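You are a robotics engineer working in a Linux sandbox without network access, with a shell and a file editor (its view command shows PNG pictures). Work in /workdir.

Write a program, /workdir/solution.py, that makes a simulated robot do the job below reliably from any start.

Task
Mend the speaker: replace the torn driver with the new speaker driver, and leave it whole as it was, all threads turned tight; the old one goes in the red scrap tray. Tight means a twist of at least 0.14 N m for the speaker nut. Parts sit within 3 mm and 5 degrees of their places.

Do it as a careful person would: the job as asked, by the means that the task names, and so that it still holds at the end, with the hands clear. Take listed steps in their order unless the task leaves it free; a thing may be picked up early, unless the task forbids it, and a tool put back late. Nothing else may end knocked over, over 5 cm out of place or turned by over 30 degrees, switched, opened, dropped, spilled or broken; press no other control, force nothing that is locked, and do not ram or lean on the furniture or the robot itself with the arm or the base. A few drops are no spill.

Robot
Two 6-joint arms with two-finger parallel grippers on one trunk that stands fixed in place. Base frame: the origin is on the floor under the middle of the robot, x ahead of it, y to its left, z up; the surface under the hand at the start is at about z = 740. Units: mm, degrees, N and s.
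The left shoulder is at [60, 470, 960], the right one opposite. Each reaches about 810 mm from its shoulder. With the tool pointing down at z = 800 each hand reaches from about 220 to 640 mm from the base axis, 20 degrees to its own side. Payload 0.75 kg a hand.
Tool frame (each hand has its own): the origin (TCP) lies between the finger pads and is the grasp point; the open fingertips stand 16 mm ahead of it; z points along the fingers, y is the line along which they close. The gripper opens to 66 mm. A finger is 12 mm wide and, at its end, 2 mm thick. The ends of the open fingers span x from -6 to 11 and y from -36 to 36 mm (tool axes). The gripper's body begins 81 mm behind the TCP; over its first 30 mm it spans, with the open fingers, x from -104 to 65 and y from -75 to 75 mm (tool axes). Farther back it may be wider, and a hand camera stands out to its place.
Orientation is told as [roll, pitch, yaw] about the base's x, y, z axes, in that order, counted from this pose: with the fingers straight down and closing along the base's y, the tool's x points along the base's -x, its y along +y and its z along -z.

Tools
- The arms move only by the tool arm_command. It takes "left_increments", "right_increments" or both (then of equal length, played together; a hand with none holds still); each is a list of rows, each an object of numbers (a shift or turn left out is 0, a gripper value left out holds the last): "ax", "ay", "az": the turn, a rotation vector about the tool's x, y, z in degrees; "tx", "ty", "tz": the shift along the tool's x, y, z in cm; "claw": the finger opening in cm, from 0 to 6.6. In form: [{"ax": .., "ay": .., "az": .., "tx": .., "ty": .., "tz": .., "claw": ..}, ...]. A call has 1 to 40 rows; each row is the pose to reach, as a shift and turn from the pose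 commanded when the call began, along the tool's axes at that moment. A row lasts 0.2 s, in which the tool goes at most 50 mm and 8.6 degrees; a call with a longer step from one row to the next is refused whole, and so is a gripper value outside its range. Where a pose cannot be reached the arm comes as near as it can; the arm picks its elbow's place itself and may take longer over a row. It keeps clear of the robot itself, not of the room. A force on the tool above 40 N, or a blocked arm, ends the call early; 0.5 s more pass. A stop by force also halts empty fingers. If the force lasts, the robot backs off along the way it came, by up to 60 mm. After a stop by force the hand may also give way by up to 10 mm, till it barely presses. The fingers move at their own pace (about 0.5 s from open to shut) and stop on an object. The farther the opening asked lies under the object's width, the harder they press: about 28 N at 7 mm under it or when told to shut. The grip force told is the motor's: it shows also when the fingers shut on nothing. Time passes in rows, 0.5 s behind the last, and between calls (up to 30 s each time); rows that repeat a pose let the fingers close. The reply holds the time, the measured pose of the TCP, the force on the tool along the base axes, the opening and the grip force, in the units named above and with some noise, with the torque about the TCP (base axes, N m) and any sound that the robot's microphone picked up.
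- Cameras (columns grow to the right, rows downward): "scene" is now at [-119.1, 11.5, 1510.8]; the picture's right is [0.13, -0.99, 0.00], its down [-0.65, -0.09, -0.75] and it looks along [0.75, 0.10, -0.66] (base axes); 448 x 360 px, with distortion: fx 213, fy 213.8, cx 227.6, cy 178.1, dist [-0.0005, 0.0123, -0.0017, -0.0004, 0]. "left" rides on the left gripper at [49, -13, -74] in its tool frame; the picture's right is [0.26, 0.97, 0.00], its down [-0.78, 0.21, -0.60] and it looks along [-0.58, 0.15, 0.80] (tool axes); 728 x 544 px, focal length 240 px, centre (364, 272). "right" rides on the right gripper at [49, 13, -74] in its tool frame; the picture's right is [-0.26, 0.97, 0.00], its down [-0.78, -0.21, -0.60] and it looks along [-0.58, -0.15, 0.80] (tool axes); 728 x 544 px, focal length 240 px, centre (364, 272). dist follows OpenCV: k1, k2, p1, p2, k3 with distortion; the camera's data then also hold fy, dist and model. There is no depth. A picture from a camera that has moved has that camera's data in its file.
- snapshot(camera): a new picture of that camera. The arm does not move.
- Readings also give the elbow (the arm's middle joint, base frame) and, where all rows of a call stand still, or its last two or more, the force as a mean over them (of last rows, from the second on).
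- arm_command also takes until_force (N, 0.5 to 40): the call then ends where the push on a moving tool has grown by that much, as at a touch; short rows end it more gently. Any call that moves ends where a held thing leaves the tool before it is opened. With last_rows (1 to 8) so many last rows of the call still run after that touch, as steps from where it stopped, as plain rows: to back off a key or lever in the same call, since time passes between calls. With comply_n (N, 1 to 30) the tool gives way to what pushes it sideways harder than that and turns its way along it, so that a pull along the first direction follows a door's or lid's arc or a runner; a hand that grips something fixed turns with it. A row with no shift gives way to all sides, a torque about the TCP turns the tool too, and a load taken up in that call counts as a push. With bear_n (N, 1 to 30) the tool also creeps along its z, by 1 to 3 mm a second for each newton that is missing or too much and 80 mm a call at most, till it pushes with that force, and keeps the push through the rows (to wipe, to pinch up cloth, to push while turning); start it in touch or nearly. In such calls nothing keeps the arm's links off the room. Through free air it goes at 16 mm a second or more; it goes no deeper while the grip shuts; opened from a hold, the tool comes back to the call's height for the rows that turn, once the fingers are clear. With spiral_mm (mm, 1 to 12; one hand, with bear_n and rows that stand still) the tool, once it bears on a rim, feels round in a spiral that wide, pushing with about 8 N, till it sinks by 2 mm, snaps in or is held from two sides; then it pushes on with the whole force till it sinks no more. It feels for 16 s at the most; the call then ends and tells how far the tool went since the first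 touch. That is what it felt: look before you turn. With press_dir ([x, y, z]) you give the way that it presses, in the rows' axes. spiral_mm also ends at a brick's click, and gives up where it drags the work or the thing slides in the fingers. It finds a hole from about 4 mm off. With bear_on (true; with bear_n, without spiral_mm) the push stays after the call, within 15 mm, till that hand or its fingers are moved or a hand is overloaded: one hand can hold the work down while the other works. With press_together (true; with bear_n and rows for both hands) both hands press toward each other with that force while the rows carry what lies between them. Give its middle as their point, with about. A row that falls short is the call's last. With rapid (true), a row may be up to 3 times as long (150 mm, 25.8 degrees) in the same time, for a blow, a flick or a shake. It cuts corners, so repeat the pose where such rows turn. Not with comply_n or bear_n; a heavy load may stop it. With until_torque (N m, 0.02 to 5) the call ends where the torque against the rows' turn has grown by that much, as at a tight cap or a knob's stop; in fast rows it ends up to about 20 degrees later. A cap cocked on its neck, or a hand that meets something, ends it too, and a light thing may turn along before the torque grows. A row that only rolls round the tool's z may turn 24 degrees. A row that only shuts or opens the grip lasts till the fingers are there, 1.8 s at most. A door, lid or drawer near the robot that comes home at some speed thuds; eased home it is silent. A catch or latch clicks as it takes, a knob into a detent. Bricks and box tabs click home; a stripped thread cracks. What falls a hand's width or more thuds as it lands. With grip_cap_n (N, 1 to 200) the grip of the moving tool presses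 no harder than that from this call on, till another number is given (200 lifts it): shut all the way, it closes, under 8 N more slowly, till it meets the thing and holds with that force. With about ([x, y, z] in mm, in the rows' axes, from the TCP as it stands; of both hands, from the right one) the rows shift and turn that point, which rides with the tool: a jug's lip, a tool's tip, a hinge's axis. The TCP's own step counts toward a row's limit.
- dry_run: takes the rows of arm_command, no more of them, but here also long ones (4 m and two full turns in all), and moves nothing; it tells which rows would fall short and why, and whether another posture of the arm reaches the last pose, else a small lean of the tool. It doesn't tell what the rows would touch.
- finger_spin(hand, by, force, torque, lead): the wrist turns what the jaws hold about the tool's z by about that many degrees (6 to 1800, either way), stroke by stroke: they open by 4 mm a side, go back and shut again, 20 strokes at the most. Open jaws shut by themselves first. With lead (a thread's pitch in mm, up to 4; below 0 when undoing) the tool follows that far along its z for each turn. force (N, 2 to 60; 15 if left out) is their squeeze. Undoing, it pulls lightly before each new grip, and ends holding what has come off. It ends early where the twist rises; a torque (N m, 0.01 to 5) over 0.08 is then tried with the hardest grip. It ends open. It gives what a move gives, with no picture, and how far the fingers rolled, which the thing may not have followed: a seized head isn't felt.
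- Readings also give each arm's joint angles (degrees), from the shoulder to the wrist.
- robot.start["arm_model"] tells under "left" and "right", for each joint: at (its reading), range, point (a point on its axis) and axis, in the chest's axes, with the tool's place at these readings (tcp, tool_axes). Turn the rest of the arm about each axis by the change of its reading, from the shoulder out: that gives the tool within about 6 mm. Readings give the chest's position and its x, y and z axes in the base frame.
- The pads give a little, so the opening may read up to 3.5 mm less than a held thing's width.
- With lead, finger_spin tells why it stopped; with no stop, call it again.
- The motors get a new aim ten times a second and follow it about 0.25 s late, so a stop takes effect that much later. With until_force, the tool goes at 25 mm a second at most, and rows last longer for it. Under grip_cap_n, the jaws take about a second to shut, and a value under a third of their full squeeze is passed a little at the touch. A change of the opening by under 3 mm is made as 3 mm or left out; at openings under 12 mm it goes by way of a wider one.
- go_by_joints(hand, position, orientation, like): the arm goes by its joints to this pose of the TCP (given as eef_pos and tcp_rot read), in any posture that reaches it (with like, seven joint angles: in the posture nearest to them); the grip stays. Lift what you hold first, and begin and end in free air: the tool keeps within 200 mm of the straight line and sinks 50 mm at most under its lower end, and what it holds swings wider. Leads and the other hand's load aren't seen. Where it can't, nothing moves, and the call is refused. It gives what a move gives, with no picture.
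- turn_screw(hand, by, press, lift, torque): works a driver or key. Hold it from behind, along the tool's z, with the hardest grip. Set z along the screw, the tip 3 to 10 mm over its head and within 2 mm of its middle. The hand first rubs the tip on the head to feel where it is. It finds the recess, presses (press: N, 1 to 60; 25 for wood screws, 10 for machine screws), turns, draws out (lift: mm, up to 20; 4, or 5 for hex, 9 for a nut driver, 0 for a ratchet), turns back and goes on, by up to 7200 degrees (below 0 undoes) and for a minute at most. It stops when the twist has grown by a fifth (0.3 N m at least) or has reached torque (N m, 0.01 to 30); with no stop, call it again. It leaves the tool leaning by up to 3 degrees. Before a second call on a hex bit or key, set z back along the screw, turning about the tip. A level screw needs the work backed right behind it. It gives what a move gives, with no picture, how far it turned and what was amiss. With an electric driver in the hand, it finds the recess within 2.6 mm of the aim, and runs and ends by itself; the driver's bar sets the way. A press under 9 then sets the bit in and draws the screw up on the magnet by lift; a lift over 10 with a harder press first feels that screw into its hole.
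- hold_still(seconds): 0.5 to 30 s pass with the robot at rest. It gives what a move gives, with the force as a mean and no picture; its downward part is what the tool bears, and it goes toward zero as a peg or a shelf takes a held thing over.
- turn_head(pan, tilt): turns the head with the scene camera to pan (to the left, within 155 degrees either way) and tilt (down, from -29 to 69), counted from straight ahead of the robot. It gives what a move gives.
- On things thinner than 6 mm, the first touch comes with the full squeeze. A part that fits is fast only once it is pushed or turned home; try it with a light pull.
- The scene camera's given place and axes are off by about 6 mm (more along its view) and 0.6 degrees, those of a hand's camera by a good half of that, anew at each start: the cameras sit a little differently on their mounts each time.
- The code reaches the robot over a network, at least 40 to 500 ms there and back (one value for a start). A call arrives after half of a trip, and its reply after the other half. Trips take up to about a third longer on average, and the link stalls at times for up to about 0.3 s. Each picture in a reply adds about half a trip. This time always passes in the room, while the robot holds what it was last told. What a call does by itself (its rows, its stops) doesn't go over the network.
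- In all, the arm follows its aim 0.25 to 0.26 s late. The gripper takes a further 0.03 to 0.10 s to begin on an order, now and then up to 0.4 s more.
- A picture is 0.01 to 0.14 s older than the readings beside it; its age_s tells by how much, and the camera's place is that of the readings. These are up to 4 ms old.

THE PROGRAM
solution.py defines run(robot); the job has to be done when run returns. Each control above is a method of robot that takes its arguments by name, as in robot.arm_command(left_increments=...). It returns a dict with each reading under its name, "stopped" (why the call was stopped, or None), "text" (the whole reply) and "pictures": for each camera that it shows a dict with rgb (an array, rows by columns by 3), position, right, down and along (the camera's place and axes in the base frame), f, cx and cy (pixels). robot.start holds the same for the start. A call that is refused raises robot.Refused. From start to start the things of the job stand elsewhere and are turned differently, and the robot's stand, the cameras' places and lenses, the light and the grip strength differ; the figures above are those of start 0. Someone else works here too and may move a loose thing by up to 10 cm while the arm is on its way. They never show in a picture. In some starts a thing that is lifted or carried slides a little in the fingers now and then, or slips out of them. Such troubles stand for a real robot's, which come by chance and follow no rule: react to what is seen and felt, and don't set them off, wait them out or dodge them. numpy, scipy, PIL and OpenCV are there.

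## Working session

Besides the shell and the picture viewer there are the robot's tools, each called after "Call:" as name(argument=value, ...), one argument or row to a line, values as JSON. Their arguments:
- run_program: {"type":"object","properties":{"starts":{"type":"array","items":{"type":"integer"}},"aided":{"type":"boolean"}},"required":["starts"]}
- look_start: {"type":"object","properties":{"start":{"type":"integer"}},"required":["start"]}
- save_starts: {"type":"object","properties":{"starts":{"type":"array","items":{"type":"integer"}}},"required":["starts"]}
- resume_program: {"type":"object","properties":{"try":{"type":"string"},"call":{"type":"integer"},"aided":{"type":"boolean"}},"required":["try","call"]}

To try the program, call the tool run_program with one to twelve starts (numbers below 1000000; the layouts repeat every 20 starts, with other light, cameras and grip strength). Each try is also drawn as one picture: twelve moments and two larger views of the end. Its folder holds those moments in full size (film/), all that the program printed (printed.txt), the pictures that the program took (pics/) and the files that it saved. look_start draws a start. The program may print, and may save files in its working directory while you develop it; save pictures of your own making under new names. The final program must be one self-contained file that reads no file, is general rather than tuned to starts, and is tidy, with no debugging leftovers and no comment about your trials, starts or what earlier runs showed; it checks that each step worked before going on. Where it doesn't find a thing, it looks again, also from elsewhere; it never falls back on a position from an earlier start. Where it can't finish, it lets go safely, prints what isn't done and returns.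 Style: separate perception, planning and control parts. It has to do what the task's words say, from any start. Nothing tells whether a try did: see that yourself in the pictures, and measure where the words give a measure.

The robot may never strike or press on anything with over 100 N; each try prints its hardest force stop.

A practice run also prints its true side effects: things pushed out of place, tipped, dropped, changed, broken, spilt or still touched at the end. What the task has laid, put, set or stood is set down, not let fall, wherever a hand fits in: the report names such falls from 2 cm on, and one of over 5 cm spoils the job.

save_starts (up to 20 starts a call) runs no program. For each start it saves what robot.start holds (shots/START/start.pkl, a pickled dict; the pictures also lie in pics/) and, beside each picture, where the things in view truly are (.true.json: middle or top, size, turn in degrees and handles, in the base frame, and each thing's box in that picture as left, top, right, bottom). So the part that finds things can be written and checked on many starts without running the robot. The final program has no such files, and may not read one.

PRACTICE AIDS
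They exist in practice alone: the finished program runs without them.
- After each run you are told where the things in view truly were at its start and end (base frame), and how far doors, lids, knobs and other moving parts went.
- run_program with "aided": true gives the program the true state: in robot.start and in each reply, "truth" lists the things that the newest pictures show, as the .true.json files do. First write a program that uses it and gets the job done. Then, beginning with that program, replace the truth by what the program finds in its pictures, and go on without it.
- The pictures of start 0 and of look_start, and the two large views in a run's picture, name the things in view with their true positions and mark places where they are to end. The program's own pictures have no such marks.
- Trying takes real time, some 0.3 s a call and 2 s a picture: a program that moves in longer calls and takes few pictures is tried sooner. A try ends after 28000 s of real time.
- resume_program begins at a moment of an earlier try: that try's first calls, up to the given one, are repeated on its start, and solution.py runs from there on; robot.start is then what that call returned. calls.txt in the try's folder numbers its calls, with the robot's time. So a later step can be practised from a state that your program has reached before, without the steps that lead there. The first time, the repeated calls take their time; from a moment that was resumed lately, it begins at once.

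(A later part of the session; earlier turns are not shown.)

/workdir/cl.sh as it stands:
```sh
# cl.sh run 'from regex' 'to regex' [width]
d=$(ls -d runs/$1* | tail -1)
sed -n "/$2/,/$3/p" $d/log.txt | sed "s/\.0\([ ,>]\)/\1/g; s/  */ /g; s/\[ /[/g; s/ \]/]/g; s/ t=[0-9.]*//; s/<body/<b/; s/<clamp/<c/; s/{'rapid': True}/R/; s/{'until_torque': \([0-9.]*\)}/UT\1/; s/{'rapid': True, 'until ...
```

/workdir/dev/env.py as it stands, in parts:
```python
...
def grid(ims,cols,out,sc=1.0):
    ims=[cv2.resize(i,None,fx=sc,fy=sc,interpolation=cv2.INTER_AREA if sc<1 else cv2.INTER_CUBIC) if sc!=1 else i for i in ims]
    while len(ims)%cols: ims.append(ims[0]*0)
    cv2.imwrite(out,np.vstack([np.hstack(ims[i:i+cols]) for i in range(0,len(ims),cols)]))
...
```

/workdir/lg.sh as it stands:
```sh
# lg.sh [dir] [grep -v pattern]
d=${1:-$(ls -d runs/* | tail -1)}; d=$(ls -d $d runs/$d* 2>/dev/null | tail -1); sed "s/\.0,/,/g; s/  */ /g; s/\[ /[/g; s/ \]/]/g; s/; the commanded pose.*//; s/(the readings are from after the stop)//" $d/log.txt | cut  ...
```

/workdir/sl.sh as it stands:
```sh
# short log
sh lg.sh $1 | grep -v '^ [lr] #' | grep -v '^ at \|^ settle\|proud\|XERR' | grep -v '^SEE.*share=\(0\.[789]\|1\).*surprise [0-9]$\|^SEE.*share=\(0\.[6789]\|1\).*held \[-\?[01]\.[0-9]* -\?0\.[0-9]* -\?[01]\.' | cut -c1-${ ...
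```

```bash
cd /workdir && cat dev/env.py dev/sees.py dev/sub.py; ls runs/034_start93/pics | tail -60 | grep png | tr '\n' ' '; sh sl.sh 034_start93 200 | tail -30
```

```text
import glob,os,pickle,json,sys,time
os.chdir('/tmp')
for _f in sorted(glob.glob('/workdir/src/[1-9]*.py')): exec(compile(open(_f).read(),_f,'exec'))
os.chdir('/workdir')
def note(*a): print(*a)
np.set_printoptions(precision=2,suppress=True,linewidth=220)
def start(i): return pickle.load(open(f'/workdir/shots/{i}/start.pkl','rb'))
def truths(i):
    d={}
    for c in ['scene','left','right']:
        for t in json.load(open(f'/workdir/shots/{i}/pics/000_{c}.true.json'))['things']: d[t['name']]=t
    return d
def dots(im,uv,col,r=1):
    for q in np.asarray(uv).reshape(-1,2):
        if np.abs(q).max()<3000: cv2.circle(im,(int(q[0]*8),int(q[1]*8)),int(8*r),col,-1,cv2.LINE_AA,3)
def grid(ims,cols,out,sc=1.0):
    ims=[cv2.resize(i,None,fx=sc,fy=sc,interpolation=cv2.INTER_AREA if sc<1 else cv2.INTER_CUBIC) if sc!=1 else i for i in ims]
    while len(ims)%cols: ims.append(ims[0]*0)
    cv2.imwrite(out,np.vstack([np.hstack(ims[i:i+cols]) for i in range(0,len(ims),cols)]))
def mkview(d,offset=None,chain=None):
    tool=chain.pose(d['q']+(d['offset'] if offset is None else offset));m=Pose(*d['mount'])
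    b=board_colour(d['pic']['rgb'])
    v=View(d['pic'],tool@m,b,[(s,m.inverse()) for s in finger_solids(d['w'])]);v.tool=tool;return v
def draw(v,outline,m,im=None,screens=(),sc=1):
    if im is None:
        im=np.clip(v.rgb[:,:,::-1],0,255).astype(np.uint8).copy()
        if sc!=1: im=cv2.resize(im,None,fx=sc,fy=sc,interpolation=cv2.INTER_CUBIC)
    P,n,s,f=edge_shifts(v,outline,m.pose,2.5,screens)
    if len(P):
        uv=(v.project(P)+.5)*sc-.5;ok=f&(np.abs(s)<1);dots(im,uv[ok],(0,255,0),1);dots(im,uv[f&~ok],(0,200,255),1);dots(im,uv[~f],(0,0,255),1)
    return im
import sys,glob,cv2,numpy as np
d=sorted(glob.glob('/workdir/runs/'+sys.argv[1]+'*'))[-1];cols=int(sys.argv[2]);sc=float(sys.argv[3]);idx=[]
for a in sys.argv[4:]:
    idx+=list(range(int(a.split('-')[0]),int(a.split('-')[-1])+1))
ims=[cv2.resize(cv2.imread(f'{d}/see{i:03d}.jpg'),None,fx=sc,fy=sc,interpolation=cv2.INTER_AREA) for i in idx if glob.glob(f'{d}/see{i:03d}.jpg')]
while len(ims)%cols: ims.append(ims[0]*0)
cv2.imwrite('/workdir/pics/a.png',np.vstack([np.hstack(ims[i:i+cols]) for i in range(0,len(ims),cols)]))
def sub(p,*pairs):
    p='/workdir/src/'+p; s=open(p).read()
    for a,b in zip(pairs[::2],pairs[1::2]):
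        assert a in s,(p,a); s=s.replace(a,b)
    open(p,'w').write(s)
def between(p,a,b,new):
    p='/workdir/src/'+p; s=open(p).read()
    i=s.index(a); j=s.index(b,i) if b else len(s)
    open(p,'w').write(s[:i]+new+s[j:])
607_left.png 609_left.png 611_left.png 613_left.png 616_right.png 618_right.png 620_right.png 622_right.png 624_right.png 626_right.png 630_scene.png 632_right.png 635_scene.png 637_left.png 640_scene.png 642_right.png 645_scene.png 647_right.png 650_left.png 652_left.png 654_left.png 656_left.png 658_left.png 660_left.png 663_right.png 665_right.png 667_right.png 669_right.png 671_right.png 673_right.png SEE 142 l new driver n=66 share=0.33 step [43. -78.8 26.4 -0.9 -0.8 -0.1] surprise 14
SEE 143 r new driver n=14 share=0.43 step [-112.3 5.4 3.6 -0.2 0.6 0.] surprise 13
SEE 144 r new driver n=66 share=0.33 step [3.4 34.6 7.2 0.3 0. 0.] surprise 2
SEE 145 r new driver n=67 share=0.16 step [-41.6 -59.7 16.4 -0.1 -0.2 -0.] surprise 8
SEE 146 r new driver n=50 share=0.26 step [32.4 98.1 16.5 1. -1.2 0.1] surprise 13
SEE 147 r new driver n=35 share=0.26 step [-105.6 -51.8 2.8 -0.2 0.7 -0.1] surprise 15
SEE 148 r new driver n=66 share=0.18 step [67.5 -3.9 40.9 1.4 -2.1 -0.1] surprise 15
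TROUBLE the new driver was not found 
SPOT new driver [(array([262., 15.]), 90, 66, 0.38), (array([293., -53.]), 90, 65, 0.55), (array([251., 144.]), 90, 66, 0.35), (array([455., -406.]), 90, 65, 0.35), (array([309., 166.]), 90, 38, 0.55)
SEE 149 r new driver n=67 share=0.30 step [12.5 -18.4 -10.8 -0.9 0.4 -0.1] surprise 2
SPOT new driver [(array([295., -54.]), 90, 65, 0.58), (array([264., 18.]), 90, 65, 0.38), (array([255., 143.]), 90, 65, 0.35), (array([368., 268.]), 90, 66, 0.61), (array([311., 167.]), 90, 38, 0.55)]
SEE 150 l new driver n=0 share=0.00 step [27.7 -11. -76.7 1.1 1.8 0.1] surprise 79
SPOT new driver [(array([261., 17.]), 90, 65, 0.37), (array([251., 142.]), 90, 65, 0.37), (array([292., -54.]), 90, 65, 0.58), (array([473., -378.]), 90, 65, 0.35), (array([621., 61.]), 90, 66, 0.38)]
SEE 151 r new driver n=67 share=0.31 step [15.7 -16.1 -28.2 -1.5 0.8 -0.1] surprise 10
SPOT new driver [(array([295., -52.]), 90, 65, 0.57), (array([265., 17.]), 90, 65, 0.4), (array([254., 142.]), 90, 65, 0.35), (array([444., -421.]), 90, 65, 0.34), (array([474., -375.]), 90, 65, 0.38)
SEE 152 r new driver n=67 share=0.24 step [10.2 -20.9 -11.7 -1. 0.7 -0.1] surprise 3
SEE 153 l new driver n=8 share=0.50 step [-107.3 -3.3 6.7 0.1 0.5 0.] surprise 12
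SEE 154 l new driver n=69 share=0.07 step [-8.5 7.9 67.4 -1.4 -1.2 -0.] surprise 36
SEE 155 l new driver n=68 share=0.24 step [-58.3 -46.9 21.7 -0.1 -0.2 -0.1] surprise 10
SEE 156 l new driver n=0 share=0.00 step [0. 0. 0. 0. 0. 0.] surprise 0
SEE 157 l new driver n=68 share=0.10 step [-34.2 -22.3 -0.3 -0. 0.2 -0.] surprise 2
SEE 158 l new driver n=66 share=0.27 step [48.7 2.9 45.9 -1.1 -1.9 0.] surprise 16
SEE 159 r new driver n=12 share=0.42 step [-112.2 6.1 5.5 -0.2 0.6 0.] surprise 13
SEE 160 r new driver n=66 share=0.30 step [1.6 34. 4.6 0.3 0. 0.] surprise 1
SEE 161 r new driver n=68 share=0.16 step [-11.9 -12.5 8.8 0. -0.2 -0.] surprise 1
SEE 162 r new driver n=20 share=0.30 step [17.8 101.7 9. 0.7 -0.7 0.1] surprise 12
SEE 163 r new driver n=22 share=0.55 step [-108.8 -46.5 27.7 -0. 0.1 -0.] surprise 20
SEE 164 r new driver n=66 share=0.18 step [63.3 -4.6 44.3 1.6 -2.4 -0.1] surprise 15
TROUBLE the new driver was not found 
Stopped, as the new driver was not found. Not done: fitting the new driver; fitting the clamp plate; screwing the first nut on; screwing the second nut on and tight; screwing the first nut tight; pres
```

```bash
cd /workdir && ls runs/034_start93/pics | grep png | tr '\n' ' '; echo; grep -n "TROUBLE\|STEP 9" runs/034_start93/log.txt | head; sh cl.sh 034_start93 'STEP 9' 'TROUBLE the new driver was not found' 200 | head -60; cat runs/034_start93/pics/632_right.json | head -30
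```

```text
000_left.png 000_right.png 000_scene.png 004_scene.png 007_left.png 011_right.png 016_left.png 018_left.png 027_left.png 031_left.png 039_left.png 043_right.png 048_left.png 050_left.png 057_right.png 060_right.png 069_left.png 084_right.png 088_left.png 090_left.png 095_right.png 098_right.png 106_left.png 126_left.png 134_right.png 136_right.png 142_right.png 146_right.png 154_left.png 156_left.png 209_left.png 211_left.png 214_left.png 220_left.png 222_left.png 273_left.png 275_left.png 277_left.png 283_left.png 285_left.png 290_left.png 293_left.png 299_left.png 302_right.png 305_right.png 307_right.png 318_right.png 321_right.png 323_right.png 329_right.png 332_left.png 334_left.png 344_left.png 348_left.png 350_left.png 354_right.png 356_right.png 358_right.png 361_scene.png 363_right.png 366_scene.png 368_left.png 371_scene.png 373_right.png 376_scene.png 378_left.png 380_left.png 382_left.png 384_left.png 386_left.png 388_left.png 391_right.png 393_right.png 396_right.png 398_right.png 400_right.png 402_right.png 405_scene.png 407_right.png 410_scene.png 412_right.png 415_scene.png 417_right.png 420_scene.png 422_right.png 425_left.png 427_left.png 429_left.png 431_left.png 433_left.png 435_left.png 438_right.png 441_right.png 443_right.png 445_right.png 447_right.png 449_right.png 452_scene.png 454_scene.png 456_scene.png 458_right.png 461_scene.png 463_right.png 466_left.png 468_left.png 470_left.png 472_left.png 474_left.png 476_left.png 479_right.png 481_right.png 483_right.png 486_right.png 488_right.png 490_right.png 493_scene.png 495_right.png 498_scene.png 500_right.png 503_scene.png 505_right.png 508_scene.png 510_right.png 513_left.png 515_left.png 517_left.png 519_left.png 521_left.png 523_left.png 526_right.png 528_right.png 530_right.png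 532_right.png 535_right.png 537_right.png 540_scene.png 542_right.png 545_scene.png 547_scene.png 549_right.png 552_scene.png 554_right.png 557_left.png 559_left.png 561_left.png 563_left.png 565_left.png 567_left.png 570_right.png 572_right.png 574_right.png 576_right.png 578_right.png 581_right.png 584_scene.png 586_right.png 589_scene.png 591_right.png 594_scene.png 596_right.png 599_scene.png 601_left.png 603_left.png 605_left.png 607_left.png 609_left.png 611_left.png 613_left.png 616_right.png 618_right.png 620_right.png 622_right.png 624_right.png 626_right.png 630_scene.png 632_right.png 635_scene.png 637_left.png 640_scene.png 642_right.png 645_scene.png 647_right.png 650_left.png 652_left.png 654_left.png 656_left.png 658_left.png 660_left.png 663_right.png 665_right.png 667_right.png 669_right.png 671_right.png 673_right.png 
83:TROUBLE the left hand was stopped 
406:==== STEP 9 fitting the new driver call 281 real 976 cpu 46
432:TROUBLE the new driver slipped out of the fingers 
487:TROUBLE the new driver was not found 
530:TROUBLE the new driver was not found 
567:TROUBLE the new driver was not found 
610:TROUBLE the new driver was not found 
650:TROUBLE the new driver was not found 
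692:TROUBLE the new driver was not found 
735:TROUBLE the new driver was not found 
==== STEP 9 fitting the new driver call 281 real 976 cpu 46
 r #282 n=9 p=[336.8 -471.7 1001.2] q6=-3 lag=[0.4 0.2 -0.9 -0.3 0.3 0.5] F=[-0.2 0.5 -3.1] T=[-0.01 -0.03 -0.04] w=65.8 g=0.1 <b 346 89 789 y-82 t0> <driver 342 116 798 y-82 t0> <driver 291 -54 763 y
 l #283 n=25 p=[297.2 -56.8 844.8] q6=-25 lag=[0.2 0.4 -0.3 1.8 0.3 -0.1] F=[-0.6 1.6 1.6] T=[0.03 0.03 0.05] w=66.1 g=0 <b 346 89 789 y-82 t0> <driver 342 116 798 y-82 t0> <driver 291 -54 763 y-117 t
SEE 47 l new driver n=69 share=0.91 step [-0. 4.4 1.3 0.3 0.1 -0.] surprise 2
 l #285 n=2 p=[296.5 -56.3 796.5] q6=-25 lag=[0. -0.5 1.8 0.4 -1.1 0.7] F=[-0.5 0.1 1.2] T=[0.05 -0.04 -0.06] w=56 g=0.1 <b 346 89 789 y-82 t0> <driver 291 -54 763 y-117 t0>
SEE 48 l new driver n=70 share=0.73 step [-0.2 0.5 1.6 0.3 0. -0.] surprise 1
 l #287 n=20 p=[289.8 -48.7 784.9] q6=-25 lag=[0. -0.4 -2.4 0.1 0.9 0.3] F=[-0.4 2.8 -0.6] T=[-0.07 0.02 0.] w=56 g=0 <b 346 89 789 y-82 t0> <driver 291 -54 763 y-117 t0>
 l #288 n=22 p=[293.6 -58.1 804.9] q6=-24 lag=[-0. 0.4 0. 0.1 -0.2 -0.1] F=[-3.7 9.4 0.5] T=[0. -0.05 0.03] w=56 g=0 <b 346 89 789 y-82 t0> <driver 291 -54 763 y-117 t0>
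 l #289 n=19 p=[293.6 -57.9 799.5] q6=-25 lag=[0. -0.1 -0. 0.1 0.2 0.1] F=[-0.4 1.6 -0.3] T=[-0.03 -0.06 -0.01] w=56 g=0 <b 346 89 789 y-82 t0> <driver 291 -54 763 y-117 t0>
 l #290 n=22 p=[292.5 -58.6 781.] q6=-24 lag=[-0.1 -0.2 -0.2 0.1 0.7 -0.2] F=[1.7 -5.3 -1.3] T=[0.08 -0.05 0.01] w=56 g=0 <b 346 89 789 y-82 t0> <driver 291 -54 763 y-117 t0>
 l #291 n=19 p=[292.9 -55.9 782.3] q6=-25 lag=[0. 0. -0.5 0.1 0.1 0.1] F=[1.4 -2.7 -1.4] T=[-0.04 -0.02 0.01] w=56 g=0 <b 346 89 789 y-82 t0> <driver 291 -54 763 y-117 t0>
 l #292 n=19 p=[294.4 -58. 787.5] q6=-25 lag=[0.1 -0.2 1. -0. -1. 0.] F=[-3.2 6.6 -0.9] T=[-0.01 -0.03 0.01] w=56 g=0.1 <b 346 89 789 y-82 t0> <driver 291 -54 763 y-117 t0>
 l #293 n=19 p=[293.5 -59. 783.9] q6=-25 lag=[0. 0.2 -0.4 -0.1 0.8 0.2] F=[3.7 -7.4 -1.4] T=[0.01 0.03 0.] w=56 g=0.1 <b 346 89 789 y-82 t0> <driver 291 -54 763 y-117 t0>
 l #294 n=2 p=[292.7 -58.7 783.8] q6=-25 lag=[-0. -0. -0.1 -0.1 0.2 0.1] F=[0.7 -1.7 -0.6] T=[-0.01 0. 0.01] w=39.2 g=31 <b 346 89 789 y-82 t0> <driver 292 -53 763 y-117 t0>
SEE 49 l new driver n=67 share=0.67 held [0. 0.1 -0.2 -0.1 -0.3 0.]
 l #296 n=23 p=[292.4 -59.6 801.9] q6=-25 lag=[-0.1 0.4 -0.2 0.1 0. -0.1] F=[-0.5 1.6 -1.] T=[-0.03 -0.06 0.] w=39.2 g=30.8 <b 346 89 789 y-82 t0> <driver 291 -54 781 y-117 t0>
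 l #297 n=40 p=[292.2 -57.9 883.5] q6=-24 lag=[0. 0. 0. 0. 0. 0.] F=[0.5 -0.1 -3.6] T=[-0.08 0.01 -0.07] w=0 g=16 stopped in row 5 (left hand): the held thing left the tool <b 346 89 789 y-82 t0> <dri
TROUBLE the new driver slipped out of the fingers 
 l #298 n=33 p=[354.2 55.2 919.5] q6=151 lag=[-0.1 -0.3 -0.6 -0.4 0.7 0.6] F=[4.5 -6.7 -0.1] T=[0.1 -0.02 -0.07] w=65.8 g=0 <b 346 89 789 y-82 t0> <driver 304 -68 767 y-129 t69>
SEE 50 l speaker n=139 share=0.88 step [0.4 -0.2 0.4 -0.1 -0.2 -0.] surprise 0
SEE 51 l new driver n=48 share=0.52 part [1.1 2.6 -22.7 2.7 6.2 -0.]
 l #300 n=3 p=[348.3 105.2 952.3] q6=148 lag=[0. -0.7 0.6 -0.5 -0.3 0.2] F=[5.1 -5.6 0.8] T=[-0.02 -0.04 0.08] w=65.8 g=0.1 <b 346 89 789 y-82 t0> <driver 342 116 798 y-82 t0> <driver 304 -68 767 y-12
SEE 52 l speaker n=128 share=0.95 step [-0.6 1.2 -0.1 0.1 -0.1 -0.1] surprise 3
SEE 53 l new driver n=48 share=0.60 part [0.1 0.9 -20.6 -0.4 1.3 0.]
 l #302 n=28 p=[336.3 470.4 998.6] q6=-2 lag=[0.7 -0.3 -0.9 -1.4 0.1 0.9] F=[1.7 -0.3 -2.1] T=[0.04 -0.04 0.03] w=65.8 g=0.1 <b 346 89 789 y-82 t0> <driver 342 116 798 y-82 t0> <driver 304 -68 767 y-1
 r #303 n=19 p=[291.7 -57.9 912.1] q6=-2 lag=[0.1 -0.4 -0.5 0.6 -0.2 -0.7] F=[-2.2 -5.9 -1.1] T=[0.06 0. -0.08] w=65.8 g=0 <b 346 89 789 y-82 t0> <driver 342 116 798 y-82 t0> <driver 304 -68 767 y-129
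SEE 54 r new driver n=67 share=0.27 step [15.5 -15.3 -24.4 -0.2 0.1 -0.] surprise 11
 r #305 n=17 p=[293.2 -56.4 955.7] q6=-92 lag=[-0.3 -1.6 -0.2 0.7 -0.3 -0.6] F=[-1. -0.4 -2.3] T=[-0.01 -0.06 -0.09] w=65.8 g=0 <b 346 89 789 y-82 t0> <driver 342 116 798 y-82 t0> <driver 304 -68 767 
SEE 55 r new driver n=69 share=0.28 step [17. -17.3 19. 0.1 -0.1 -0.] surprise 4
 r #307 n=34 p=[292.8 -56.8 954.9] q6=88 lag=[-0.1 -1.5 -0.1 0.4 -0.3 0.4] F=[0.6 1. -1.] T=[-0.07 -0.01 0.07] w=65.8 g=0 <b 346 89 789 y-82 t0> <driver 342 116 798 y-82 t0> <driver 304 -68 767 y-129 
SEE 56 r new driver n=21 share=0.48 step [-97.6 35.4 23.9 0.1 0.1 0.] surprise 17
 r #309 n=19 p=[337.4 -470. 994.1] q6=-2 lag=[-0.3 0.4 -1.1 -0.2 0.5 -0.5] F=[-1.9 -0.7 -0.9] T=[-0.04 0.06 -0.07] w=65.8 g=0 <b 346 89 789 y-82 t0> <driver 342 116 798 y-82 t0> <driver 304 -68 767 y-
SPOT new driver [(array([262., 17.]), 90, 65, 0.34), (array([251., 145.]), 90, 66, 0.38), (array([292., -53.]), 90, 65, 0.58), (array([621., 63.]), 90, 65, 0.29), (array([367., 267.]), 90, 65, 0.45)]
 r #312 n=19 p=[294.4 -56.3 915.6] q6=-2 lag=[0.3 -0.3 -0. 0.7 -0.3 -0.4] F=[-3.7 -5.2 -0.9] T=[0.07 0.02 -0.05] w=65.8 g=0.1 <b 346 89 789 y-82 t0> <driver 342 116 798 y-82 t0> <driver 304 -68 767 y-
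SEE 57 r new driver n=68 share=0.25 step [12.4 -18.2 -6.9 -0.2 0.1 -0.] surprise 2
 r #314 n=19 p=[339. -469.6 995.9] q6=-2 lag=[-0.1 0.1 -0.4 -0.2 0. -0.2] F=[-3.1 0.7 -1.4] T=[-0.01 -0.06 -0.06] w=65.8 g=0 <b 346 89 789 y-82 t0> <driver 342 116 798 y-82 t0> <driver 304 -68 767 y-1
SPOT new driver [(array([264., 18.]), 90, 65, 0.37), (array([294., -56.]), 90, 65, 0.55), (array([257., 141.]), 90, 65, 0.37), (array([367., 268.]), 90, 66, 0.59), (array([364., 321.]), 90, 65, 0.65)]
 l #317 n=8 p=[361.7 327.1 920.8] q6=-2 lag=[0.8 1.1 -1.1 0.2 -0.2 0.3] F=[-2.8 2.5 -0.7] T=[0.02 0.09 0.03] w=65.8 g=0.1 <b 346 89 789 y-82 t0> <driver 342 116 798 y-82 t0> <driver 304 -68 767 y-129 
SEE 58 l new driver n=0 share=0.00 step [16.1 -4.7 -33.4 -0.1 -0.1 0.] surprise 19
 l #319 n=8 p=[341.4 472.2 1002.3] q6=-2 lag=[0.6 -0.5 0. -0.5 0.3 1.] F=[0.8 -0.7 -2.3] T=[0.05 -0.04 0.05] w=65.8 g=0 <b 346 89 789 y-82 t0> <driver 342 116 798 y-82 t0> <driver 304 -68 767 y-129 t6
SPOT new driver [(array([261., 17.]), 90, 65, 0.35), (array([252., 139.]), 90, 65, 0.38), (array([291., -54.]), 90, 65, 0.6), (array([473., -378.]), 90, 65, 0.35), (array([621., 62.]), 90, 66, 0.41)]
 r #322 n=19 p=[291.8 -56.2 916.4] q6=-2 lag=[0.1 -0.3 0.1 0.6 -0.5 -0.8] F=[-3.1 -5. 0.3] T=[0.04 0.04 -0.04] w=65.8 g=0 <b 346 89 789 y-82 t0> <driver 342 116 798 y-82 t0> <driver 304 -68 767 y-129 
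SEE 59 r new driver n=67 share=0.21 step [15. -16.2 -14.9 -0.3 0.1 -0.] surprise 5
 r #324 n=19 p=[337.1 -469.8 995.5] q6=-2 lag=[0.2 0.3 -0.7 -0.6 -0.1 -0.1] F=[-3.1 1. -1.5] T=[-0.02 -0.05 -0.05] w=65.8 g=0 <b 346 89 789 y-82 t0> <driver 342 116 798 y-82 t0> <driver 304 -68 767 y-
SPOT new driver [(array([295., -52.]), 90, 65, 0.54), (array([265., 16.]), 90, 65, 0.38), (array([253., 145.]), 90, 65, 0.34), (array([475., -375.]), 90, 65, 0.4), (array([626., 62.]), 90, 65, 0.38)]
 l #327 n=4 p=[303.7 422.6 966.5] q6=-2 lag=[1.2 -0.3 0.5 -0.3 0.2 1.2] F=[4.3 -0.7 0.3] T=[0.05 0.04 -0.08] w=65.8 g=0.1 <b 346 89 789 y-82 t0> <driver 342 116 798 y-82 t0> <driver 304 -68 767 y-129 
SEE 60 l new driver n=7 share=0.57 step [-106.8 -0.1 6.4 0. 0.1 0.] surprise 13
 l #329 n=12 p=[303.8 155.8 961.4] q6=-1 lag=[0.7 0.7 -0.5 0.9 -0.1 0.] F=[-2.4 4.7 -2.1] T=[0. -0.08 0.03] w=65.8 g=0.1 <b 346 89 789 y-82 t0> <driver 342 116 798 y-82 t0> <driver 304 -68 767 y-129 t
SEE 61 l new driver n=69 share=0.09 step [-9.1 13.5 73.6 -0.3 -0.3 -0.1] surprise 49
 l #331 n=13 p=[436.9 420.5 958.] q6=-2 lag=[0.1 0.5 -0.9 -0.6 0.3 0.9] F=[-4.9 0.3 -0.6] T=[0.02 -0.07 -0.03] w=65.8 g=0.2 <b 346 89 789 y-82 t0> <driver 342 116 798 y-82 t0> <driver 304 -68 767 y-12
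SEE 62 l new driver n=67 share=0.19 step [-49.8 -49.7 -9.6 0. 0.1 0.] surprise 6
 l #333 n=12 p=[441.6 154.1 960.7] q6=-1 lag=[0.6 0.6 -0.4 0.2 0. -0.1] F=[-4.8 5. -1.6] T=[0.03 -0.05 0.05] w=65.8 g=0 <b 346 89 789 y-82 t0> <driver 342 116 798 y-82 t0> <driver 304 -68 767 y-129 t6
SEE 63 l new driver n=0 share=0.00 step [0. 0. 0. 0. 0. 0.] surprise 0
 l #335 n=13 p=[557.1 420.2 959.7] q6=-1 lag=[-0.1 0.3 -0.1 -0.3 -0.1 0.4] F=[-6.8 1. -1.7] T=[0. 0.03 -0.05] w=65.8 g=0.1 <b 346 89 789 y-82 t0> <driver 342 116 798 y-82 t0> <driver 304 -68 767 y-129
SEE 64 l new driver n=69 share=0.10 step [-42.6 -22.2 1.6 -0. 0.1 0.] surprise 3
 l #337 n=11 p=[481.7 201.2 963.] q6=-1 lag=[0.3 -0.6 -0.1 0.2 0.4 -0.1] F=[6.4 -3.1 0.6] T=[-0.01 0.06 0.04] w=65.8 g=0 <b 346 89 789 y-82 t0> <driver 342 116 798 y-82 t0> <driver 304 -68 767 y-129 t
SEE 65 l new driver n=66 share=0.27 step [46.7 5. 47.7 -0.4 -0.7 -0.] surprise 24
 l #339 n=14 p=[342.3 470.4 1002.3] q6=-2 lag=[0.4 -0.4 0.4 -0.7 0.7 0.7] F=[3.3 -0.8 0.7] T=[0.09 -0.03 0.04] w=65.8 g=0.2 <b 346 89 789 y-82 t0> <driver 342 116 798 y-82 t0> <driver 304 -68 767 y-12
 r #340 n=7 p=[300.5 -341.4 962.1] q6=-2 lag=[0.6 0.6 0.2 -0.1 -0.2 -0.] F=[0.3 -0.5 2.7] T=[0.03 0.08 0.] w=65.8 g=0.1 <b 346 89 789 y-82 t0> <driver 342 116 798 y-82 t0> <driver 304 -68 767 y-129 t6
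SEE 66 r new driver n=14 share=0.36 step [-111.8 5. 5.3 -0. 0.2 -0.] surprise 14
{"position": [250.9, -88.7, 987.4], "right": [-0.7437, 0.6685, 0.0084], "down": [0.5492, 0.6037, 0.5779], "along": [0.3813, 0.4344, -0.816], "f": 240.3, "cx": 364.0, "cy": 272.0, "age_s": 0.112}
```

```bash
cd /workdir && cat > /tmp/v.py <<'E'
exec(open('/workdir/dev/env.py').read())
ims=[]
for f in ['302_right','305_right','307_right','329_right','293_left','299_left']:
    im=cv2.imread(f'runs/034_start93/pics/{f}.png');ims.append(cv2.rotate(im,cv2.ROTATE_180))
grid(ims,3,'pics/a.png',0.8)
E
python3 /tmp/v.py; ls runs/034_start93 | grep -v see; sed -n 295,312p runs/034_start93/calls.txt | cut -c1-150
```

```text
calls.txt
ck00.pkl
ck01.pkl
ck02.pkl
ck03.pkl
ck04.pkl
ck05.pkl
ck06.pkl
ck07.pkl
ck08.pkl
ck09.pkl
film
film.png
log.txt
pics
printed.txt
solution.py
start.pkl
295 823.8 s snapshot
296 829.7 s arm_command
297 831.2 s arm_command
298 838.6 s arm_command
299 838.6 s snapshot
300 841.8 s arm_command
301 841.8 s snapshot
302 850.0 s arm_command
303 854.4 s arm_command
304 854.5 s snapshot
305 861.3 s arm_command
306 861.3 s snapshot
307 871.1 s arm_command
308 871.2 s snapshot
309 878.1 s arm_command
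310 879.4 s turn_head
311 879.5 s snapshot
312 885.3 s arm_command
```

View /workdir/pics/a.png

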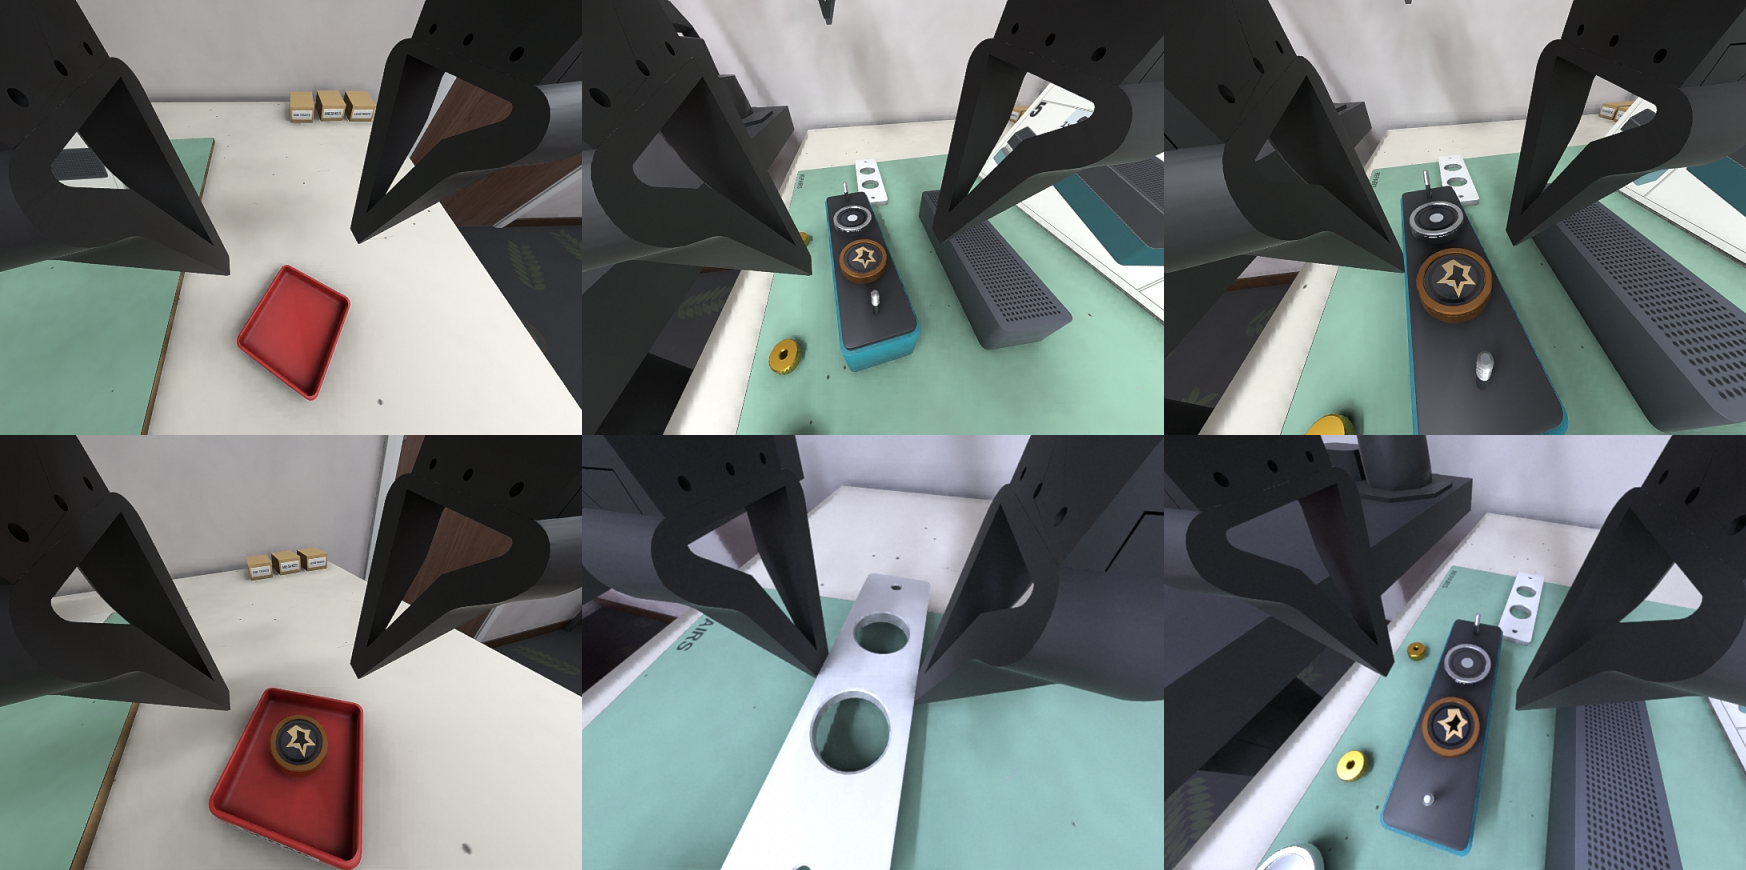

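```bash
cd /workdir && cat > /tmp/v.py <<'E'
exec(open('/workdir/dev/env.py').read())
ims=[]
for f in ['348_left','354_right','356_right','358_right','380_left','393_right']:
    im=cv2.imread(f'runs/034_start93/pics/{f}.png');ims.append(cv2.rotate(im,cv2.ROTATE_180))
grid(ims,3,'pics/a.png',0.85)
E
python3 /tmp/v.py; ls runs/034_start93/pics | grep 354
```

```text
354_right.json
354_right.png
```

View /workdir/pics/a.png

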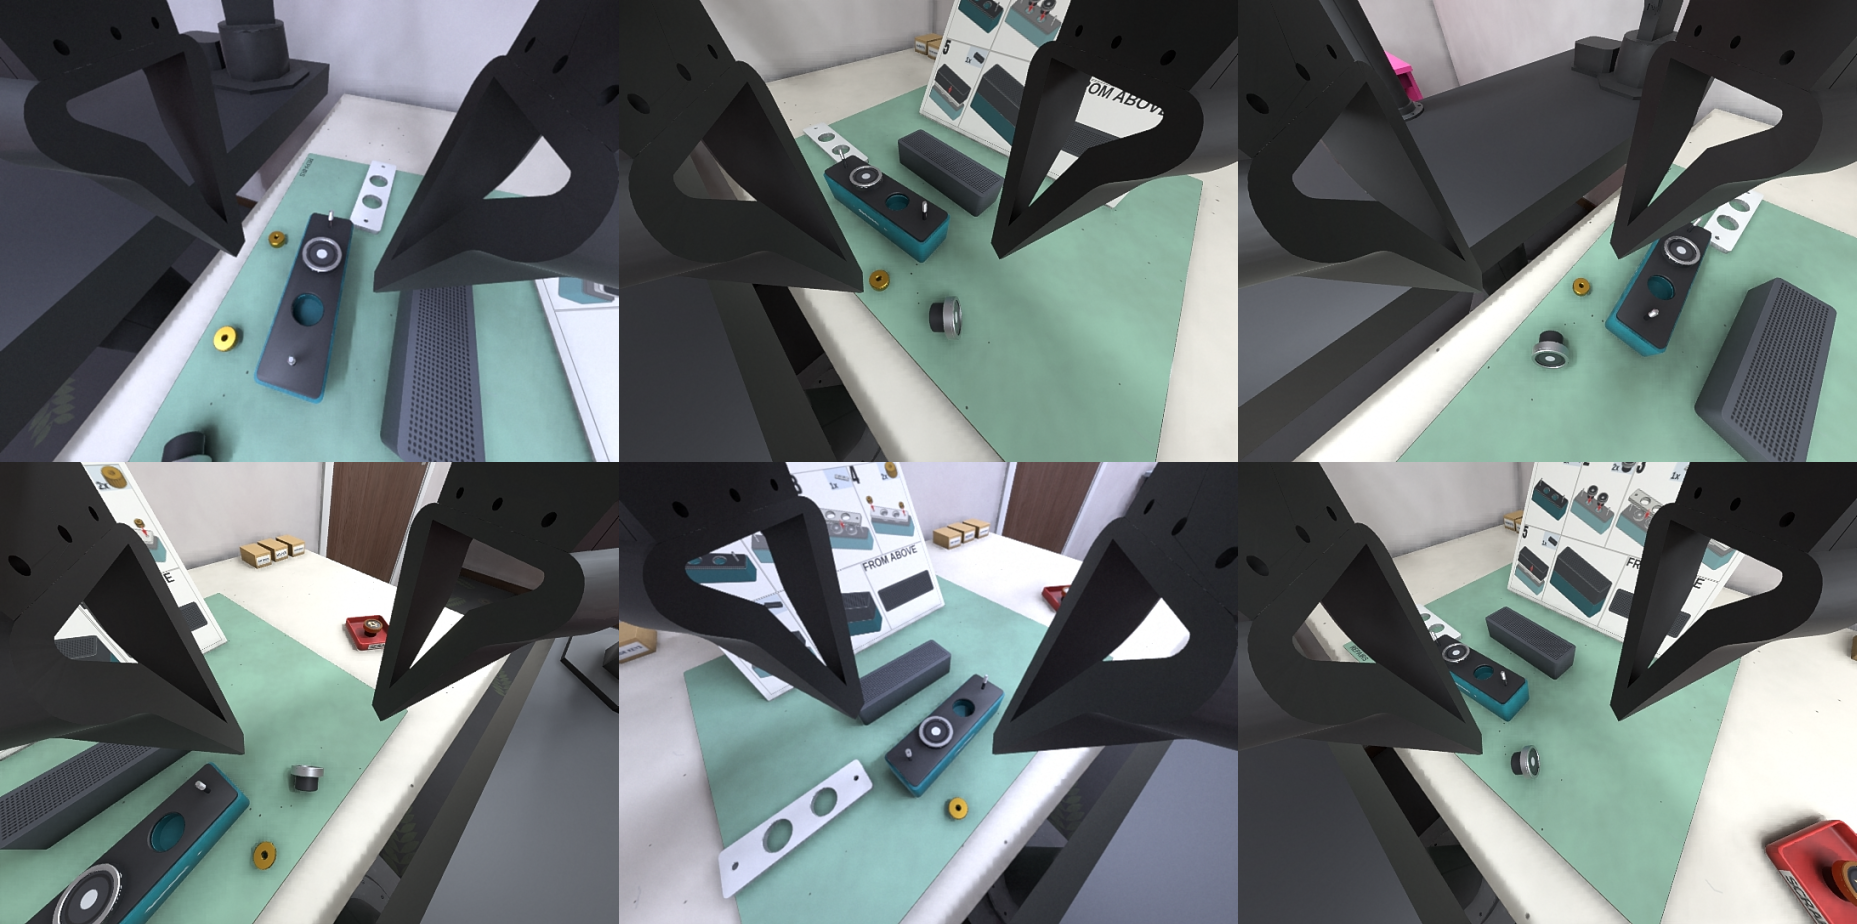

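```bash
cd /workdir && ls runs/034_start69/pics | grep png | tr '\n' ' ' | tail -c 600; sh sl.sh 034_start69 170 | sed -n '/STEP 14/,$p' | head -30; cat > /tmp/v.py <<'E'
exec(open('/workdir/dev/env.py').read())
ims=[]
fs=sorted(glob.glob('runs/034_start69/pics/*t.png'))
k=[i for i,f in enumerate(fs) if '494_' in f][0]
for f in fs[k-6:k+3]:
    im=cv2.rotate(cv2.imread(f),cv2.ROTATE_180);cv2.putText(im,f[-13:],(5,22),0,.7,(0,255,255),2);ims.append(im)
grid(ims,3,'pics/a.png',0.8)
E
python3 /tmp/v.py
```

```text
g 522_left.png 533_left.png 537_left.png 550_left.png 553_left.png 565_left.png 568_left.png 580_left.png 583_left.png 595_left.png 598_left.png 610_left.png 614_left.png 624_left.png 627_left.png 638_left.png 642_left.png 652_left.png 655_left.png 666_left.png 669_left.png 682_left.png 685_left.png 697_left.png 700_left.png 712_left.png 715_left.png 726_left.png 729_left.png 742_left.png 745_left.png 756_left.png 759_left.png 773_left.png 776_left.png 787_left.png 790_left.png 801_left.png 804_left.png 816_left.png 819_left.png 829_left.png 832_left.png 843_left.png 847_left.png 859_left.png ==== STEP 14 pressing the grille on call 435 real 2007 cpu 71
SEE 75 l grille n=92 share=0.67 step [1.1 -1.1 0.7 -0.7 -0.2 0.1] surprise 2
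STAGE 33.0 [0. 0.] [-0.7 0.5 37.3 -0. -0.1 -0.1] [2.2 -1.5 8.8] true [-0.2 1. 36.] yaw -102.0 tilt 180 body [348, 90, 789.0] -101.0 0
STAGE 33.0 [2. 0.] [-0. 1.5 37.3 -0.2 -0.3 -0.4] [1.3 -2.3 8.9] true [1. 0.2 36.] yaw -102.0 tilt 180 body [348, 90, 789.0] -101.0 0
STAGE 33.0 [-2. 0.] [-0.5 -2.8 37.1 -0.1 -0.2 -0.2] [1.7 -1.8 9.3] true [-2.9 -0.6 36.] yaw -102.0 tilt 180 body [348, 90, 789.0] -101.0 0
STAGE 33.0 [0. 2.] [-2.4 -0.7 37.3 -0.1 -0.1 -0.2] [0.5 -0.1 7.8] true [-1.4 1.8 36.] yaw -102.0 tilt 180 body [348, 90, 789.0] -101.0 0
STAGE 33.0 [0. -2.] [1.6 -0.1 36.9 -0. -0.2 -0.3] [1. -1.5 8.5] true [-0.6 -2.2 36.] yaw -102.0 tilt 180 body [348, 90, 789.0] -101.0 0
STAGE 33.0 [0. 0.] [-1.1 -0.5 37.3 -0.1 0.1 0.] [0.5 -2.6 5.3] true [-2.2 0.6 36.] yaw -101.0 tilt 180 body [348, 90, 789.0] -101.0 0
STAGE 33.0 [2. 0.] [-0.1 0.9 37.1 -0.2 -0.1 -0.1] [0. -1.6 7.] true [0.2 -1. 36.] yaw -102.0 tilt 180 body [348, 90, 789.0] -101.0 0
STAGE 33.0 [-2. 0.] [0.1 -2.4 37. -0.2 -0.1 0.] [-0.2 0.4 6.9] true [-2.8 -1.6 36.] yaw -101.0 tilt 180 body [348, 90, 789.0] -101.0 0
STAGE 33.0 [0. 2.] [-2. -0.3 37.1 -0.3 -0.1 0.] [1.2 -1.9 6.1] true [-1.2 0.8 36.] yaw -101.0 tilt 180 body [348, 90, 789.0] -101.0 0
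STAGE 33.0 [0. -2.] [1.6 0.3 37. -0.1 0.1 0.1] [-1.3 1.5 5.4] true [-0.6 -2.2 36.] yaw -101.0 tilt 180 body [348, 90, 789.0] -101.0 0
STAGE 33.0 [0. 0.] [-0.1 -1.2 37.3 -0.2 -0.1 -0.3] [-2.8 4.9 7.8] true [-2. -0.4 36.] yaw -102.0 tilt 180 body [348, 90, 789.0] -101.0 0
STAGE 33.0 [2. 0.] [1.9 0.3 37.4 -0.5 -0.3 -0.3] [1.2 0.2 11.4] true [-0.6 -2.2 36.] yaw -102.0 tilt 179 body [348, 90, 789.0] -101.0 0
STAGE 33.0 [-2. 0.] [1.2 -1.5 37.3 -0.1 -0.4 -0.1] [-0.1 1.1 9.5] true [-1.8 -1.4 36.] yaw -102.0 tilt 180 body [348, 90, 789.0] -101.0 0
STAGE 33.0 [0. 2.] [-0.5 -1.2 37.3 -0.4 -0.4 -0.2] [2. -2.8 7.6] true [-2. -0.4 36.] yaw -102.0 tilt 180 body [348, 90, 789.0] -101.0 0
STAGE 33.0 [0. -2.] [2.4 -0.8 37.2 -0.2 -0.2 -0.2] [-2.5 2.3 5.5] true [-1.4 -3.3 36.] yaw -102.0 tilt 180 body [348, 90, 789.0] -101.0 0
TROUBLE the grille did not go onto its seat 
STAGE 33.0 [0. 0.] [0.8 -0.8 37.8 -0.3 -0.4 0.] [-0.3 2.1 6.] true [-1.8 -1.4 36.] yaw -102.0 tilt 179 body [348, 90, 789.0] -101.0 0
STAGE 33.0 [2. 0.] [1.4 0.5 37.9 -0.4 -0.3 -0.1] [0.3 -0.1 8.9] true [0.4 -2. 36.] yaw -102.0 tilt 179 body [348, 90, 789.0] -101.0 0
STAGE 33.0 [-2. 0.] [-1.2 -2.6 37.8 -0.1 -0.2 -0.2] [-1.2 -0.5 12.5] true [-2.2 0.6 36.] yaw -102.0 tilt 180 body [348, 89, 789.0] -101.0 0
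STAGE 33.0 [0. 2.] [-1.9 -1.6 37.7 -0.4 -0.4 -0.2] [-0.9 0.8 7.9] true [-2.2 0.6 36.] yaw -102.0 tilt 179 body [348, 89, 789.0] -101.0 0
STAGE 33.0 [0. -2.] [1.1 -1. 37.6 -0.1 -0.1 0.] [-0.9 1.7 6.9] true [-0.8 -1.2 36.] yaw -102.0 tilt 180 body [348, 89, 789.0] -101.0 0
STAGE 33.0 [0. 0.] [-0.4 -0.4 37.2 -0.1 -0.2 -0.1] [-2. 3.6 7.6] true [0. 0. 36.] yaw -102.0 tilt 180 body [348, 89, 789.0] -101.0 0
STAGE 33.0 [2. 0.] [1.9 1.6 36.9 -0.2 -0.1 -0.2] [-1.4 0.5 5.7] true [1.4 -1.8 36.] yaw -102.0 tilt 180 body [348, 89, 789.0] -101.0 0
STAGE 33.0 [-2. 0.] [-0.7 -2.8 37.3 -0.3 -0.2 -0.4] [-0.6 0.4 8.1] true [-2.9 -0.6 36.] yaw -102.0 tilt 180 body [348, 89, 789.0] -101.0 0
STAGE 33.0 [0. 2.] [-1.6 -0. 37. 0. -0. -0.3] [0.3 0.8 6.3] true [-0.2 1. 36.] yaw -102.0 tilt 180 body [348, 89, 789.0] -101.0 0
STAGE 33.0 [0. -2.] [2.4 -0.4 36.8 0. -0.1 -0.2] [0. 1.3 10.2] true [0.6 -2.9 36.] yaw -102.0 tilt 180 body [348, 89, 789.0] -101.0 0
STAGE 33.0 [0. 0.] [-0.8 -0.8 37.4 -0.2 -0.1 -0.3] [-0.4 -1.3 6.5] true [-1. -0.2 36.] yaw -102.0 tilt 180 body [348, 89, 789.0] -101.0 0
STAGE 33.0 [2. 0.] [-0.5 0.2 37.3 -0.2 -0.1 -0.3] [0.5 0.1 8.1] true [-1. -0.2 36.] yaw -102.0 tilt 180 body [348, 89, 789.0] -101.0 0
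```

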